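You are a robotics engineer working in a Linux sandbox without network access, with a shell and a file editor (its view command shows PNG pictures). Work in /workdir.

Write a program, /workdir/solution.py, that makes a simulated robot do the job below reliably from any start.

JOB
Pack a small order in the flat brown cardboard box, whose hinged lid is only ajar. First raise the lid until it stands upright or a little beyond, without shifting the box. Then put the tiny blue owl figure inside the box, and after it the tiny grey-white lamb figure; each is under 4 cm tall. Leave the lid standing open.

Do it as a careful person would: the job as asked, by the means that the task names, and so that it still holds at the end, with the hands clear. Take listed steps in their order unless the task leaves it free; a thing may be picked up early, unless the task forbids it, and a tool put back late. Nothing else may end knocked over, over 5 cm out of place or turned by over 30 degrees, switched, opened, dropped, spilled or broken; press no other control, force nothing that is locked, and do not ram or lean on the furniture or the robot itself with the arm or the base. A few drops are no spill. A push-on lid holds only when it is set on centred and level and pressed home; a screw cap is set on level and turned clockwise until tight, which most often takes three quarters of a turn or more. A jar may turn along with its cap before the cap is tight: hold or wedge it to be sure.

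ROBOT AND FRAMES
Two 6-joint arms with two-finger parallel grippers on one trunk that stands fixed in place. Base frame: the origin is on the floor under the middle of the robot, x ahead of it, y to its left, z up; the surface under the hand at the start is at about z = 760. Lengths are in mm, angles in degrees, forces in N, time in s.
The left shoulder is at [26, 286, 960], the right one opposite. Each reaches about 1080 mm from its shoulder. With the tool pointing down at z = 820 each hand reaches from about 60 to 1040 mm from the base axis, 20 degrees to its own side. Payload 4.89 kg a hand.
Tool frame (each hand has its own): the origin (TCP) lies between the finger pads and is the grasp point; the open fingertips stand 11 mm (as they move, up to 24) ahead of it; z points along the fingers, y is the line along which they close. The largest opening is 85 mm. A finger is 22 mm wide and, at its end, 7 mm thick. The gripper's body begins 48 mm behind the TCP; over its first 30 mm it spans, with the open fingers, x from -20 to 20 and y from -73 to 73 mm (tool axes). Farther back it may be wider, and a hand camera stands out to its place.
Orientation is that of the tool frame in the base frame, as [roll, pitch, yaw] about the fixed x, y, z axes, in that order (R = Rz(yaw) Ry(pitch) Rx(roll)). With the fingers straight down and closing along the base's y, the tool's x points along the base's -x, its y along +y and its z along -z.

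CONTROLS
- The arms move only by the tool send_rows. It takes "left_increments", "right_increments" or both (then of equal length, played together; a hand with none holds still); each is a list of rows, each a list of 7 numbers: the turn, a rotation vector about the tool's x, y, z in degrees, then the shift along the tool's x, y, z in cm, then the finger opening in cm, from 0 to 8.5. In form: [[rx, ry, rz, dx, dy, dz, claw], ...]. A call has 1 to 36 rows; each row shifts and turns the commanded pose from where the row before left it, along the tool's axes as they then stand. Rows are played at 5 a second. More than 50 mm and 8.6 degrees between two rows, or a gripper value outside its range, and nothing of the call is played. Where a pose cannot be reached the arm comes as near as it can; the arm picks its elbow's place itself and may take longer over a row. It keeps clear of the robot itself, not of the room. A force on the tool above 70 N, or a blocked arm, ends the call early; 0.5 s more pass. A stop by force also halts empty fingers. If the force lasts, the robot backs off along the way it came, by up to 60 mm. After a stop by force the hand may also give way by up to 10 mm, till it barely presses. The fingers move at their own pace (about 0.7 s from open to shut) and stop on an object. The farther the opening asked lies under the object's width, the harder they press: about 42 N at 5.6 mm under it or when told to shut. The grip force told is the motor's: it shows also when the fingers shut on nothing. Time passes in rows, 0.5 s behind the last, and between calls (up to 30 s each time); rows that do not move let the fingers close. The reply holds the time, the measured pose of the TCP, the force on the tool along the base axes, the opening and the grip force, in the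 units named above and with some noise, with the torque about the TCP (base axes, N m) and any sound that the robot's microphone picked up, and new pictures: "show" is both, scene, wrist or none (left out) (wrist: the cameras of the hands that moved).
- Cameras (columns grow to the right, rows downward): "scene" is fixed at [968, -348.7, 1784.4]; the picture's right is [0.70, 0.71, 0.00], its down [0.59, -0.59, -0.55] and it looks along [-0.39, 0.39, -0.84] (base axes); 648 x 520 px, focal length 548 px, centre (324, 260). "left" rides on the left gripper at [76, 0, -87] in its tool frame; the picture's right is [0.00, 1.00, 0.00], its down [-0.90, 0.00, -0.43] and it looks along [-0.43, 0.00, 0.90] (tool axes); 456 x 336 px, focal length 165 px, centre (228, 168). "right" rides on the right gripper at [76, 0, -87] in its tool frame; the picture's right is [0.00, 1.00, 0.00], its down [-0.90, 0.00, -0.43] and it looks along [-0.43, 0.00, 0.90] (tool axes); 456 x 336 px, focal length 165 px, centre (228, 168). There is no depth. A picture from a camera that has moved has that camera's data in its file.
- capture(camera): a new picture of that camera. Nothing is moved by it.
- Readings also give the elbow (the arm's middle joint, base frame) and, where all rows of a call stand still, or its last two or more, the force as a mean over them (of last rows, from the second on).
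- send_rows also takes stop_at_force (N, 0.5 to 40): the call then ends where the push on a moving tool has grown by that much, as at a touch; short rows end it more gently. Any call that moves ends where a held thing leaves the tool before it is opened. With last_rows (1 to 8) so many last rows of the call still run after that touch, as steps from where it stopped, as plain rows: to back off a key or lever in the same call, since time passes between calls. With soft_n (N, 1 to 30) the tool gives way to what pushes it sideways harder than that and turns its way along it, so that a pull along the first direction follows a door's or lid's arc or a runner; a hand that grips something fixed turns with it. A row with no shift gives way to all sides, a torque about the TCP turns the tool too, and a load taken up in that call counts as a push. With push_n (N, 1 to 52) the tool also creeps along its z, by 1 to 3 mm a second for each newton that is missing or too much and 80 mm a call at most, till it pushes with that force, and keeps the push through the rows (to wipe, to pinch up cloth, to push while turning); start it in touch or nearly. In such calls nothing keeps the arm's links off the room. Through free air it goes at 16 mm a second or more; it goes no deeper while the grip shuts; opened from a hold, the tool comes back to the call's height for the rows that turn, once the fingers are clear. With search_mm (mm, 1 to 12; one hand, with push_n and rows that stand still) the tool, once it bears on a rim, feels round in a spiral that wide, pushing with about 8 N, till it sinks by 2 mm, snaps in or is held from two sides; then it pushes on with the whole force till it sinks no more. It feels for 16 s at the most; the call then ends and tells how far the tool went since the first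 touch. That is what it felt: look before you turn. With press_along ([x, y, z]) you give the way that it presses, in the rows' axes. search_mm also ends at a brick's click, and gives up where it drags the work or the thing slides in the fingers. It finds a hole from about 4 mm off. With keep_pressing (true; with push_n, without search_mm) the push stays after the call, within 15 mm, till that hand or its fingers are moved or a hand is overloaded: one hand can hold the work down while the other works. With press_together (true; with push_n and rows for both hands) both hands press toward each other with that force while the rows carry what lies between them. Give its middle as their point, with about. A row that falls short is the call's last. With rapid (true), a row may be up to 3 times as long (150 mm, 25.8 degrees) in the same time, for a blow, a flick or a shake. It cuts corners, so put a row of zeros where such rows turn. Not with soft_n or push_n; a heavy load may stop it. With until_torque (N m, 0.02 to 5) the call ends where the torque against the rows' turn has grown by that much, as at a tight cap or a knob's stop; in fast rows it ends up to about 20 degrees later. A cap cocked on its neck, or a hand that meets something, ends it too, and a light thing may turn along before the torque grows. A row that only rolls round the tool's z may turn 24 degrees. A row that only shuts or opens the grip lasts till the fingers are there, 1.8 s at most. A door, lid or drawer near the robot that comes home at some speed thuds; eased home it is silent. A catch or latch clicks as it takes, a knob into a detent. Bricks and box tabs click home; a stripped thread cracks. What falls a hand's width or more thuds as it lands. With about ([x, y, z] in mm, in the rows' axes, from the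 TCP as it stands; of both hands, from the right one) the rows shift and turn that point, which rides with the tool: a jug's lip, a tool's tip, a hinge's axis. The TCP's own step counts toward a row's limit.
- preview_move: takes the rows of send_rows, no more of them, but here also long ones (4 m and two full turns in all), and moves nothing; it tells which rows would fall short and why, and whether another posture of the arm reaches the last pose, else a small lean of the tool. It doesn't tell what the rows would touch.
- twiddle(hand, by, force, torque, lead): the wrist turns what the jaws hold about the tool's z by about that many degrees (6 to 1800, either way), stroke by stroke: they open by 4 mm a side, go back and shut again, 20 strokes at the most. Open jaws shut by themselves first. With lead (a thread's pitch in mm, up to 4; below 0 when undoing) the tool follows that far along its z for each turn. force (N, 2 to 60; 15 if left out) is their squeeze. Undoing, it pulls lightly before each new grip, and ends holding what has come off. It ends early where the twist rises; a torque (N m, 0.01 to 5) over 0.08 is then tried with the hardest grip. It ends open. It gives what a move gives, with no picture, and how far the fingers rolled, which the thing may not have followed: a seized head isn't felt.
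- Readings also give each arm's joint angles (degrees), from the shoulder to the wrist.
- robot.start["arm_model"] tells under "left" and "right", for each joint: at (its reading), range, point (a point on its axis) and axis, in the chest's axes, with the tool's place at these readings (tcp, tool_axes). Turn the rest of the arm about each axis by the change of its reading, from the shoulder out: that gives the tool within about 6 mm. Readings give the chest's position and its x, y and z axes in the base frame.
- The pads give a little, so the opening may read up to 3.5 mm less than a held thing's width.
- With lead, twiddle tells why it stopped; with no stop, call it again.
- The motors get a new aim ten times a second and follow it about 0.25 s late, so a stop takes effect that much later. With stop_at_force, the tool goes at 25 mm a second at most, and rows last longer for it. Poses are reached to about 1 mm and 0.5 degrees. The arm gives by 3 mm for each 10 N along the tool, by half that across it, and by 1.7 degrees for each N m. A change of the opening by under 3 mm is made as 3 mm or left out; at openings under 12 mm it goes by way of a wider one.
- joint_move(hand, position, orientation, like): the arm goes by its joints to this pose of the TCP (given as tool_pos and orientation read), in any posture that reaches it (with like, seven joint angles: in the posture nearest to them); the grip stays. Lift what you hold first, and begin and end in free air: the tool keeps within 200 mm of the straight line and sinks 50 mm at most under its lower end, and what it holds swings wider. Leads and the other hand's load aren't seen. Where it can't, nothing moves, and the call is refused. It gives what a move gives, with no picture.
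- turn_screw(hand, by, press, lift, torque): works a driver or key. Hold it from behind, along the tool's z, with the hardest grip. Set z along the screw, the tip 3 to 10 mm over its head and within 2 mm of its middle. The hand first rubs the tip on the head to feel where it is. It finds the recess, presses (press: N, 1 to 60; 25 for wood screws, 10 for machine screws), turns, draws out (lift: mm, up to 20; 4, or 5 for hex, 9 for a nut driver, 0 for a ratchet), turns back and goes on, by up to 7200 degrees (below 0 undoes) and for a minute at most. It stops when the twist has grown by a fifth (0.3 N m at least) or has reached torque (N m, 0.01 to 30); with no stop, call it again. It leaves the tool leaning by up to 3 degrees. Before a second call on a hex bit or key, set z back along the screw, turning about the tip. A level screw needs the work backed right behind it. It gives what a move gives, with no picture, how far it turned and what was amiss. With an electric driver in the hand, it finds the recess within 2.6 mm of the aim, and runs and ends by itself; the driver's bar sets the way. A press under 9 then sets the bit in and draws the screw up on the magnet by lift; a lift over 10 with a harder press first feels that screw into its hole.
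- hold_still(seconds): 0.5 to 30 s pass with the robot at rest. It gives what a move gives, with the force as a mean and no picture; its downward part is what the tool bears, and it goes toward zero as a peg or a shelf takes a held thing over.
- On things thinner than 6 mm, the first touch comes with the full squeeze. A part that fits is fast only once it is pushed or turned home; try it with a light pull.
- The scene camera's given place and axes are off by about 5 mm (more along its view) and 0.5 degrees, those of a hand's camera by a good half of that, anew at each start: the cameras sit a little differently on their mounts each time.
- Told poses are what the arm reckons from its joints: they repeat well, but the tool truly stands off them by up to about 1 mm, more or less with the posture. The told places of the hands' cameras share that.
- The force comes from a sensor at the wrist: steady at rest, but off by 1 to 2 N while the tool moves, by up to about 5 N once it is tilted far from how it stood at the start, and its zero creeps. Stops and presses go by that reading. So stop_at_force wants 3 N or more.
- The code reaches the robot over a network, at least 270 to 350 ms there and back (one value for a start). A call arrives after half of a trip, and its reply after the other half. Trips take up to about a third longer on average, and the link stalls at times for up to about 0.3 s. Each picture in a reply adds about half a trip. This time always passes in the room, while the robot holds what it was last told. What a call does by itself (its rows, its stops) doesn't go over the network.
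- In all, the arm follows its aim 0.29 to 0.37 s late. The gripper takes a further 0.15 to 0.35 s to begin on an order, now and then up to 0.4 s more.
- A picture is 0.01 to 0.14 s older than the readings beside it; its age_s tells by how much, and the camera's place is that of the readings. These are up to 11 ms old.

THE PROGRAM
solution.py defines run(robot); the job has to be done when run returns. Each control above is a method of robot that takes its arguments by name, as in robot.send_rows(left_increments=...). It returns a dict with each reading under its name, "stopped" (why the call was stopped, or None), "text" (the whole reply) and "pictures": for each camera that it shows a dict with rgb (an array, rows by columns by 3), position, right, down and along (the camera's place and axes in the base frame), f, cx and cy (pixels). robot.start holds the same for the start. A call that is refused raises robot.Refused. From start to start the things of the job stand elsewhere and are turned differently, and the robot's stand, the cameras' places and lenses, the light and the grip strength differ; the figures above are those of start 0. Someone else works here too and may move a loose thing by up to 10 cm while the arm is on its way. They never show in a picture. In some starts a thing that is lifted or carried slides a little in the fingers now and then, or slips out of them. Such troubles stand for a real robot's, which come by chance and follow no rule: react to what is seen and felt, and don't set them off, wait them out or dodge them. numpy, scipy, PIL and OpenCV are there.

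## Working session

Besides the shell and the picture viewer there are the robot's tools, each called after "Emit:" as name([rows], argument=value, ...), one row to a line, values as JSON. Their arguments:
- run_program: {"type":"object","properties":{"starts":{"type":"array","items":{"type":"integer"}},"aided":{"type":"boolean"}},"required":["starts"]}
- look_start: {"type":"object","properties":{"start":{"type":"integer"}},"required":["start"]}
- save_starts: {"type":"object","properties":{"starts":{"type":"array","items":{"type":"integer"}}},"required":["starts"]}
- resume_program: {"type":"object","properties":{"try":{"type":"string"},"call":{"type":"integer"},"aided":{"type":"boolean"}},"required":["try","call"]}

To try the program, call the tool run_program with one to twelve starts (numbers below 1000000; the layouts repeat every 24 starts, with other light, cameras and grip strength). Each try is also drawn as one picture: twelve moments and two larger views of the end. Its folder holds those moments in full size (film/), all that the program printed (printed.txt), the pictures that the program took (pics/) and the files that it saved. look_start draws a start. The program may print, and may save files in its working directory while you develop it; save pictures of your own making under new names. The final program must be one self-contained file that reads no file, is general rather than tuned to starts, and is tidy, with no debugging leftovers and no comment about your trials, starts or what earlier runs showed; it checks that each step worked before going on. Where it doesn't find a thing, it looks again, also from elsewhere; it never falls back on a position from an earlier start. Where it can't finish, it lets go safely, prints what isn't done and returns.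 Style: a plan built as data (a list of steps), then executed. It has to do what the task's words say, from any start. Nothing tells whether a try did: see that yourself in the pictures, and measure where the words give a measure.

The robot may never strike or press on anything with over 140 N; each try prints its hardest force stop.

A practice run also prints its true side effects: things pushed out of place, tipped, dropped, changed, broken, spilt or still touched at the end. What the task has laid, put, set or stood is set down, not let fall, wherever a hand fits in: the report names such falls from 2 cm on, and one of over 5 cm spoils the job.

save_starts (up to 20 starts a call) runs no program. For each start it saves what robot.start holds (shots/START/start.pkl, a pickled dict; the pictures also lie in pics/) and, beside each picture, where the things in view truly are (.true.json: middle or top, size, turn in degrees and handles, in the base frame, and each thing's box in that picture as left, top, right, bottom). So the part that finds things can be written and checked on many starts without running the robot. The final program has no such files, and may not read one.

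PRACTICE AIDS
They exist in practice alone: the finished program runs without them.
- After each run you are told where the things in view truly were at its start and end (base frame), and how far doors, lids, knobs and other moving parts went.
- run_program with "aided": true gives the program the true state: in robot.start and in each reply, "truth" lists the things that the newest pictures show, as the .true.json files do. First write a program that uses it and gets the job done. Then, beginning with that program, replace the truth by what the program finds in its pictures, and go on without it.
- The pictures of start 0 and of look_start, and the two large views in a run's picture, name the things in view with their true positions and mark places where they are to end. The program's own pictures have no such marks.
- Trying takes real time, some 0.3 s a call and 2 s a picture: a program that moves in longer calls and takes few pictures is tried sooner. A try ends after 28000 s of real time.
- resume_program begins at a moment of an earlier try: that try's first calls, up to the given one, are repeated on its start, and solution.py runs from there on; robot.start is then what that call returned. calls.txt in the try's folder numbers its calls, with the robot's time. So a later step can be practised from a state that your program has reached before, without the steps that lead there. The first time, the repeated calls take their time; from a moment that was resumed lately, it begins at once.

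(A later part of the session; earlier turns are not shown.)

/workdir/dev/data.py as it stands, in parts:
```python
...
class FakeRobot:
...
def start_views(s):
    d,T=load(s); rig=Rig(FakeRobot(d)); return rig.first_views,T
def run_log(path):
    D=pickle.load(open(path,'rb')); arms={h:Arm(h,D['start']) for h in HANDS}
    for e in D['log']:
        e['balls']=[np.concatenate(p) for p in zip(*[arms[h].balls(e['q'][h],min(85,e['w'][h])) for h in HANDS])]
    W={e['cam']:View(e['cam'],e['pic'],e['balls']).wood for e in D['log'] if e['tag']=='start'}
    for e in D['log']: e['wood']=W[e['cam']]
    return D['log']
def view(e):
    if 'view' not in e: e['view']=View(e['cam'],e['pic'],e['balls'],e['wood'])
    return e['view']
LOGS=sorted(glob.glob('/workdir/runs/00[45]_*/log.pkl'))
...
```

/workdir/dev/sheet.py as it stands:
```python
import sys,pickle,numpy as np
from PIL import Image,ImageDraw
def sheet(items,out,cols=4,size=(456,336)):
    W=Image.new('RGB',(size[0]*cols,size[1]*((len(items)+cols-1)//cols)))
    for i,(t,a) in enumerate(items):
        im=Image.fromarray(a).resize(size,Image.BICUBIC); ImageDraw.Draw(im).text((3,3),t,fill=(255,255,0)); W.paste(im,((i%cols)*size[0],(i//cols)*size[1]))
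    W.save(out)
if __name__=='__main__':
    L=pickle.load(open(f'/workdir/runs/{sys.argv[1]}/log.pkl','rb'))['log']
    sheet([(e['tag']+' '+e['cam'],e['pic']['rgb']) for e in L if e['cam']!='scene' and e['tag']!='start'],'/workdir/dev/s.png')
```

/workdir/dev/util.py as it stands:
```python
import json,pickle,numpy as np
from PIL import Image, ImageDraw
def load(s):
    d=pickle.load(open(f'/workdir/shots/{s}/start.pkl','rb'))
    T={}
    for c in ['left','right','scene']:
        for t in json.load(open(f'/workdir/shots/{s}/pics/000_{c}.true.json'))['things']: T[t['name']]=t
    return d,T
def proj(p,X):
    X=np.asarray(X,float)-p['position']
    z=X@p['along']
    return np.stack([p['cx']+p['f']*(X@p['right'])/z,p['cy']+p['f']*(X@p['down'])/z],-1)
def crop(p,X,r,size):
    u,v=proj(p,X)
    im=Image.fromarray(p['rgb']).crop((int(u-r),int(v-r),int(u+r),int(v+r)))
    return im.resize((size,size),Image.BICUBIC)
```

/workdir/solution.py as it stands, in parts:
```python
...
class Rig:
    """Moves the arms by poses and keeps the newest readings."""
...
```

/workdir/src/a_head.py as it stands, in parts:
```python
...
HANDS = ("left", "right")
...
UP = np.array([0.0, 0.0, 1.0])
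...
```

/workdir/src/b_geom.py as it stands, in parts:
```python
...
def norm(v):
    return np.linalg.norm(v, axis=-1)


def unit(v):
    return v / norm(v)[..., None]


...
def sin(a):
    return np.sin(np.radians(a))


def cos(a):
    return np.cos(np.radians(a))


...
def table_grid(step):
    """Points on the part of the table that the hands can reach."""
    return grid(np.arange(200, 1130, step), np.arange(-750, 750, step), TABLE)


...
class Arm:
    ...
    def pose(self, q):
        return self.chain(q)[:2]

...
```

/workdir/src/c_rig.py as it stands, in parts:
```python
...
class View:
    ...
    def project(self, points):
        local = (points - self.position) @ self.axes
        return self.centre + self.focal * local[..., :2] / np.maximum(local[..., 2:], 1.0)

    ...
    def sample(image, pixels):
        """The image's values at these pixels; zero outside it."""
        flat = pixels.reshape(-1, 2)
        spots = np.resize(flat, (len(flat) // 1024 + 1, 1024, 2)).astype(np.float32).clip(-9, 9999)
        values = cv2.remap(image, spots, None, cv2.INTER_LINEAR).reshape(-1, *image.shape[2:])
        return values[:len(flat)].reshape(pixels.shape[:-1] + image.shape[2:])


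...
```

View /workdir/dev/s.png

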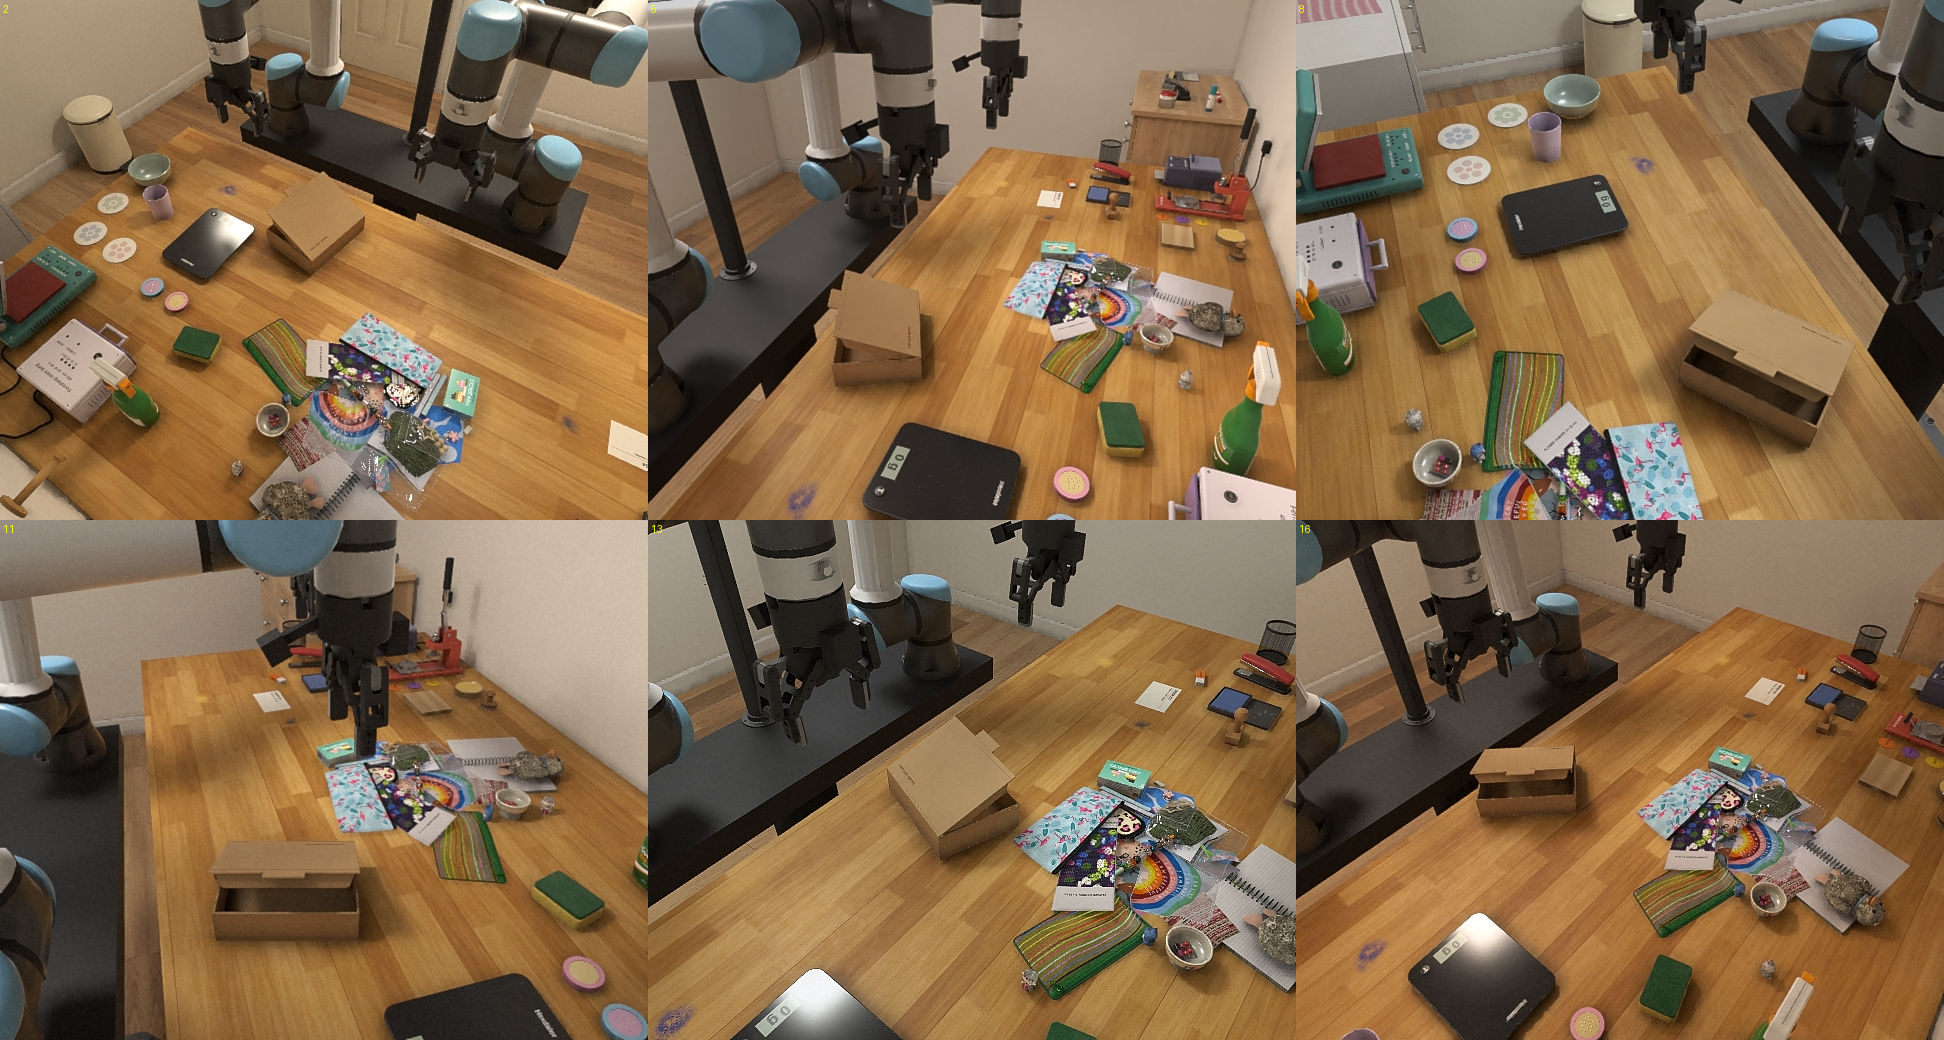

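```bash
cd /workdir/dev; cat > t10.py <<'E'
from data import *
np.set_printoptions(precision=2,suppress=True,linewidth=200)
@dataclass(frozen=True)
class Figure:
    name: str
    height: float
    width: float
    tone: tuple
    spread: tuple
    def likeness(self, view):
        return np.exp(-np.sum(((view.tone - self.tone) / self.spread) ** 4, -1)).astype(np.float32)
OWL=Figure('owl',34,17.5,(-0.35,-0.53,-0.84),(0.65,0.16,0.22))
LAMB=Figure('lamb',38,19.5,(0.0,-0.06,-0.48),(0.7,0.27,0.14))
def standing_out(view,likeness,points):
    rays=unit(points-view.position)
    right=unit(np.cross(view.axes[:,1],rays)); down=np.cross(rays,right)
    c=view.project(points); du=view.project(points+right)-c; dv=view.project(points+down)-c
    def around(r,n): return np.array([view.sample(likeness,c+r*(cos(a)*du+sin(a)*dv)) for a in np.arange(n)*360/n])
    core=(around(6,6).sum(0)+view.sample(likeness,c))/7
    ring=np.sort(around(24,20),0)[-5:].mean(0)
    return (core-ring)*view.sample(view.clear,c)
if __name__=='__main__':
  for F in (OWL,LAMB):
    items=[]
    for s in range(24):
        V,T=start_views(s); v=V['scene']; X=np.array(T[F.name+' figure']['centre'])
        G=table_grid(4.0)+UP*18; t0=time.time(); lk=F.likeness(v); S=standing_out(v,lk,G)
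        pk=(S==ndimage.maximum_filter(S,9))&(S>0.1); o=np.argsort(-S[pk]); P=G[pk][o]; sc=S[pk][o]; d=norm(P-X)
        wrong=[(round(float(a),2),(p-np.array(T['owl figure']['centre']))[:2].astype(int).tolist()) for a,p,dd in zip(sc,P,d) if dd>30][:3]
        print(F.name,s,'true',sc[d<30][:1],d[d<30][:1].round(),'wrong',wrong,round(time.time()-t0,2))
        if s in (2,13,16): items+= [('',v.rgb),('',np.dstack([lk*255]*3).astype(np.uint8))]
    sheet(items,f'/workdir/dev/s{F.name}.png',2,(648,520))
E
python t10.py
```

```text
owl 0 true [0.95] [9.] wrong [(0.78, [-123, 224]), (0.48, [-91, 176]), (0.42, [-95, 332])] 0.07
owl 1 true [0.84] [9.] wrong [(0.54, [-153, 326]), (0.49, [-81, 202]), (0.46, [-41, 198])] 0.06
owl 2 true [0.67] [2.] wrong [(0.6, [7, 250]), (0.48, [-113, 234]), (0.47, [-85, 194])] 0.06
owl 3 true [0.97] [20.] wrong [(0.64, [-125, 250]), (0.47, [-97, 202]), (0.35, [-5, 262])] 0.06
owl 4 true [0.9] [10.] wrong [(0.78, [-117, 218]), (0.55, [-1, 234]), (0.5, [-41, 170])] 0.06
owl 5 true [0.85] [1.] wrong [(0.43, [-181, 152]), (0.32, [-153, 300]), (0.32, [-21, 160])] 0.07
owl 6 true [0.88] [8.] wrong [(0.54, [-133, 230]), (0.51, [-1, 242]), (0.43, [-89, 190])] 0.07
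owl 7 true [0.64] [11.] wrong [(0.77, [-125, 242]), (0.51, [-41, 190]), (0.41, [-185, 170])] 0.07
owl 8 true [0.77] [6.] wrong [(0.39, [-171, 160]), (0.33, [-147, 136]), (0.31, [1, 84])] 0.07
owl 9 true [0.79] [4.] wrong [(0.52, [-87, 188]), (0.51, [-127, 228]), (0.49, [-35, 176])] 0.06
owl 10 true [0.93] [3.] wrong [(0.48, [-177, 144]), (0.37, [-85, 84]), (0.31, [-25, 164])] 0.06
owl 11 true [0.85] [19.] wrong [(0.45, [-105, 332]), (0.43, [-173, 164]), (0.34, [-85, -468])] 0.06
owl 12 true [0.75] [4.] wrong [(0.48, [-145, 314]), (0.41, [-109, 238]), (0.38, [-1, 74])] 0.07
owl 13 true [0.97] [18.] wrong [(0.59, [-117, 246]), (0.45, [-153, 326]), (0.36, [-97, 350])] 0.07
owl 14 true [0.84] [14.] wrong [(0.35, [-1, 68]), (0.31, [-169, 148]), (0.28, [-157, 68])] 0.07
owl 15 true [0.93] [6.] wrong [(0.59, [7, 250]), (0.53, [-129, 242]), (0.51, [-85, 194])] 0.06
owl 16 true [0.97] [24.] wrong [(0.64, [-133, 252]), (0.59, [-89, 108]), (0.35, [-105, 204])] 0.07
owl 17 true [0.83] [4.] wrong [(0.45, [-161, 278]), (0.42, [-53, 162]), (0.36, [-97, 182])] 0.06
owl 18 true [0.9] [3.] wrong [(0.55, [-125, 232]), (0.49, [3, 244]), (0.41, [-161, 88])] 0.07
owl 19 true [0.9] [9.] wrong [(0.72, [-117, 240]), (0.38, [-177, 160]), (0.33, [-89, 196])] 0.06
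owl 20 true [0.85] [4.] wrong [(0.58, [-123, 238]), (0.53, [-91, 198]), (0.48, [-43, 186])] 0.06
owl 21 true [0.94] [5.] wrong [(0.56, [-117, 222]), (0.46, [-77, 86]), (0.39, [35, 222])] 0.06
owl 22 true [0.83] [7.] wrong [(0.54, [-109, 226]), (0.49, [3, 58]), (0.37, [-77, 178])] 0.06
owl 23 true [0.78] [12.] wrong [(0.4, [-169, 152]), (0.37, [3, 96]), (0.31, [-37, 36])] 0.06
lamb 0 true [0.9] [7.] wrong [(0.65, [-147, 336]), (0.62, [-67, 192]), (0.59, [-227, 308])] 0.1
lamb 1 true [0.88] [10.] wrong [(0.84, [-437, -514]), (0.61, [-141, 362]), (0.4, [-25, -14])] 0.1
lamb 2 true [0.83] [1.] wrong [(0.8, [-449, -522]), (0.58, [-225, 314]), (0.53, [215, -686])] 0.1
lamb 3 true [0.86] [20.] wrong [(0.62, [-73, 130]), (0.61, [-465, -514]), (0.58, [-241, 338])] 0.1
lamb 4 true [0.85] [7.] wrong [(0.71, [-445, -530]), (0.47, [-61, 102]), (0.45, [-169, -450])] 0.1
lamb 5 true [0.88] [9.] wrong [(0.68, [95, -380]), (0.53, [-89, -164]), (0.5, [-457, -528])] 0.12
lamb 6 true [0.83] [9.] wrong [(0.65, [-237, 310]), (0.64, [-461, -538]), (0.53, [-149, 346])] 0.11
lamb 7 true [0.9] [10.] wrong [(0.76, [-237, 326]), (0.55, [-473, -518]), (0.47, [71, -402])] 0.11
lamb 8 true [0.83] [12.] wrong [(0.69, [-59, 116]), (0.68, [-455, -520]), (0.56, [-23, 92])] 0.1
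lamb 9 true [0.83] [10.] wrong [(0.63, [-227, 308]), (0.56, [-451, -532]), (0.5, [-143, 348])] 0.1
lamb 10 true [0.83] [6.] wrong [(0.66, [-89, -160]), (0.58, [-117, 136]), (0.5, [-61, 212])] 0.11
lamb 11 true [0.92] [20.] wrong [(0.56, [-117, 152]), (0.51, [-85, -144]), (0.48, [-49, -40])] 0.11
lamb 12 true [0.78] [3.] wrong [(0.74, [-445, -514]), (0.55, [-97, 330]), (0.51, [39, 74])] 0.1
lamb 13 true [0.79] [13.] wrong [(0.66, [-61, 122]), (0.66, [-449, -514]), (0.47, [-37, -22])] 0.1
lamb 14 true [0.85] [7.] wrong [(0.72, [35, 60]), (0.7, [-449, -536]), (0.65, [239, -700])] 0.11
lamb 15 true [0.83] [9.] wrong [(0.64, [-453, -506]), (0.57, [79, -398]), (0.55, [79, -454])] 0.1
lamb 16 true [0.89] [16.] wrong [(0.77, [-81, 224]), (0.61, [-465, -516]), (0.52, [-93, -136])] 0.11
lamb 17 true [0.85] [6.] wrong [(0.63, [-113, 586]), (0.63, [-97, -150]), (0.5, [-189, 278])] 0.11
lamb 18 true [0.88] [2.] wrong [(0.65, [-225, 312]), (0.57, [-453, -520]), (0.53, [-141, 348])] 0.1
lamb 19 true [0.88] [2.] wrong [(0.69, [-65, 212]), (0.57, [-149, 356]), (0.51, [67, 764])] 0.1
lamb 20 true [0.87] [3.] wrong [(0.73, [-463, -526]), (0.7, [-231, 318]), (0.68, [-119, 338])] 0.1
lamb 21 true [0.83] [2.] wrong [(0.78, [-69, 198]), (0.62, [-449, -530]), (0.54, [-89, 62])] 0.11
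lamb 22 true [0.91] [8.] wrong [(0.68, [-449, -530]), (0.63, [-53, 106]), (0.6, [-53, 198])] 0.11
lamb 23 true [0.85] [13.] wrong [(0.72, [-453, -536]), (0.62, [35, 64]), (0.52, [-13, 100])] 0.11
```

```bash
cd /workdir/dev; cat > t11.py <<'E'
from data import *
np.set_printoptions(precision=2,suppress=True,linewidth=200)
for s in range(0,24,2):
    d,T=load(s); rig=Rig(FakeRobot(d))
    out=[]
    for h in HANDS:
        v=rig.first_views[h]; p,R=rig.pose(h)
        out+=[(v.position-p)@R,(v.axes[:,2]@R),v.focal,v.rgb.shape]
    print(s,*out,rig.first_views['scene'].focal,rig.first_views['scene'].position.round())
items=[]
for p in LOGS:
    L=run_log(p)
    for e in L:
        if e['tag'] in('slip','sliphome'): items.append((p[18:25]+e['tag'],e['pic']['rgb'])); print(p,e['tag'],e['T']['owl figure'])
sheet(items,'/workdir/dev/s.png',3,(648,520))
E
python t11.py; ls ../runs/005_start32; cat ../runs/005_start32/printed.txt | tail -20
```

```text
0 [ 76.8    0.98 -86.7 ] [-0.43 -0.    0.9 ] 165.3 (336, 456, 3) [ 77.4   0.8 -87. ] [-0.43 -0.    0.9 ] 165.3 (336, 456, 3) 548.1 [ 968. -349. 1784.]
2 [ 77.4  -0.  -86.8] [-0.43  0.    0.9 ] 165.3 (336, 456, 3) [ 77.5  -1.8 -87.4] [-0.43  0.    0.9 ] 165.3 (336, 456, 3) 439.1 [1126.  384. 1711.]
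4 [ 76.95  -0.93 -86.93] [-0.43 -0.    0.9 ] 165.3 (336, 456, 3) [ 76.9  -2.  -87.4] [-0.43 -0.    0.9 ] 165.3 (336, 456, 3) 448.8 [1122. -153. 1616.]
6 [ 76.8    0.75 -86.8 ] [-0.43 -0.    0.9 ] 165.3 (336, 456, 3) [ 77.7    0.66 -87.2 ] [-0.43 -0.    0.9 ] 165.3 (336, 456, 3) 429.0 [1071.    6. 1701.]
8 [ 75.35  -0.4  -86.73] [-0.43  0.    0.9 ] 165.3 (336, 456, 3) [ 73.9   0.4 -87.5] [-0.43  0.    0.9 ] 165.3 (336, 456, 3) 683.6 [ 880.  582. 1711.]
10 [ 77.4   0.3 -86.7] [-0.43  0.    0.9 ] 165.3 (336, 456, 3) [ 78.3   -1.04 -87.8 ] [-0.43  0.    0.9 ] 165.3 (336, 456, 3) 496.0 [ 490. -719. 1466.]
12 [ 76.3   -0.75 -86.5 ] [-0.43 -0.    0.9 ] 165.3 (336, 456, 3) [ 74.5   0.5 -87.6] [-0.43 -0.    0.9 ] 165.3 (336, 456, 3) 497.4 [1117.  339. 1588.]
14 [ 77.1   -0.43 -86.9 ] [-0.43  0.    0.9 ] 165.3 (336, 456, 3) [ 77.   -1.8 -87.6] [-0.43  0.    0.9 ] 165.3 (336, 456, 3) 558.9 [ 878.  344. 1691.]
16 [ 77.5  -0.5 -86.8] [-0.43 -0.    0.9 ] 165.3 (336, 456, 3) [ 77.25  -2.4  -87.63] [-0.43 -0.    0.9 ] 165.3 (336, 456, 3) 502.1 [1038. -495. 1635.]
18 [ 75.1  -0.4 -86.8] [-0.43  0.    0.9 ] 165.3 (336, 456, 3) [ 74.1   0.8 -87.5] [-0.43  0.    0.9 ] 165.3 (336, 456, 3) 413.9 [1057.  -54. 1771.]
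20 [ 75.5   1.  -86.7] [-0.43  0.    0.9 ] 165.3 (336, 456, 3) [ 76.1   1.8 -87.4] [-0.43  0.    0.9 ] 165.3 (336, 456, 3) 496.2 [1043.  180. 1690.]
22 [ 76.1   0.8 -87. ] [-0.43 -0.    0.9 ] 165.3 (336, 456, 3) [ 77.5   1.4 -87.4] [-0.43 -0.    0.9 ] 165.3 (336, 456, 3) 622.0 [ 974. -555. 1634.]
/workdir/runs/005_start24/log.pkl slip {'name': 'owl figure', 'centre': [580.0, 202.0, 769.0], 'size': [19.0, 17.0, 34.0], 'yaw': 86.0, 'tilt': 85, 'foot_top_z': [755.0, 782.0]}
/workdir/runs/005_start24/log.pkl slip {'name': 'owl figure', 'centre': [580.0, 202.0, 769.0], 'size': [19.0, 17.0, 34.0], 'yaw': 86.0, 'tilt': 85, 'foot_top_z': [755.0, 782.0]}
/workdir/runs/005_start24/log.pkl sliphome {'name': 'owl figure', 'centre': [580.0, 202.0, 769.0], 'size': [19.0, 17.0, 34.0], 'yaw': 86.0, 'tilt': 85, 'foot_top_z': [755.0, 782.0]}
/workdir/runs/005_start32/log.pkl slip {'name': 'owl figure', 'centre': [479.0, -6.0, 771.0], 'size': [19.0, 17.0, 34.0], 'yaw': -26.0, 'tilt': 88, 'foot_top_z': [762.0, 780.0]}
/workdir/runs/005_start32/log.pkl slip {'name': 'owl figure', 'centre': [479.0, -6.0, 771.0], 'size': [19.0, 17.0, 34.0], 'yaw': -26.0, 'tilt': 88, 'foot_top_z': [762.0, 780.0]}
/workdir/runs/005_start32/log.pkl sliphome {'name': 'owl figure', 'centre': [479.0, -6.0, 771.0], 'size': [19.0, 17.0, 34.0], 'yaw': -26.0, 'tilt': 88, 'foot_top_z': [762.0, 780.0]}
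calls.txt
film
film.png
log.pkl
pics
printed.txt
solution.py
place [ 33.  20. 105.   0.]
down None [-0.25112998  0.64943456 -0.32922933]
grip 17.2 30.3 [0.8, -0.1, 0.2]
  truth moved owl figure [919.0, 82.0, 777.0] [919.0, 82.0, 852.0] 1
lifted 17.2
TROUBLE the left arm was stopped: stopped in row 17 (left hand): the held thing left the tool; the commanded pose is now the measured one [493.   74.9 888.9] 0.0
  truth moved owl figure [919.0, 82.0, 852.0] [479.0, -6.0, 771.0] 88
{'name': 'owl figure', 'centre': [479.0, -6.0, 771.0], 'size': [19.0, 17.0, 34.0], 'yaw': -26.0, 'tilt': 88, 'foot_top_z': [762.0, 780.0]}
Traceback (most recent call last):
  File "solution.py", line 560, in run
    j.pack('owl figure'); j.pack('lamb figure')
    ~~~~~~^^^^^^^^^^^^^^
  File "solution.py", line 519, in pack
    _,h,az,tilt,p,R,q=s.grasps(X,cl)[0]; s.take(h); print(name,X,h,az,tilt)
                      ~~~~~~~~~~~~~~^^^
IndexError: list index out of range
```

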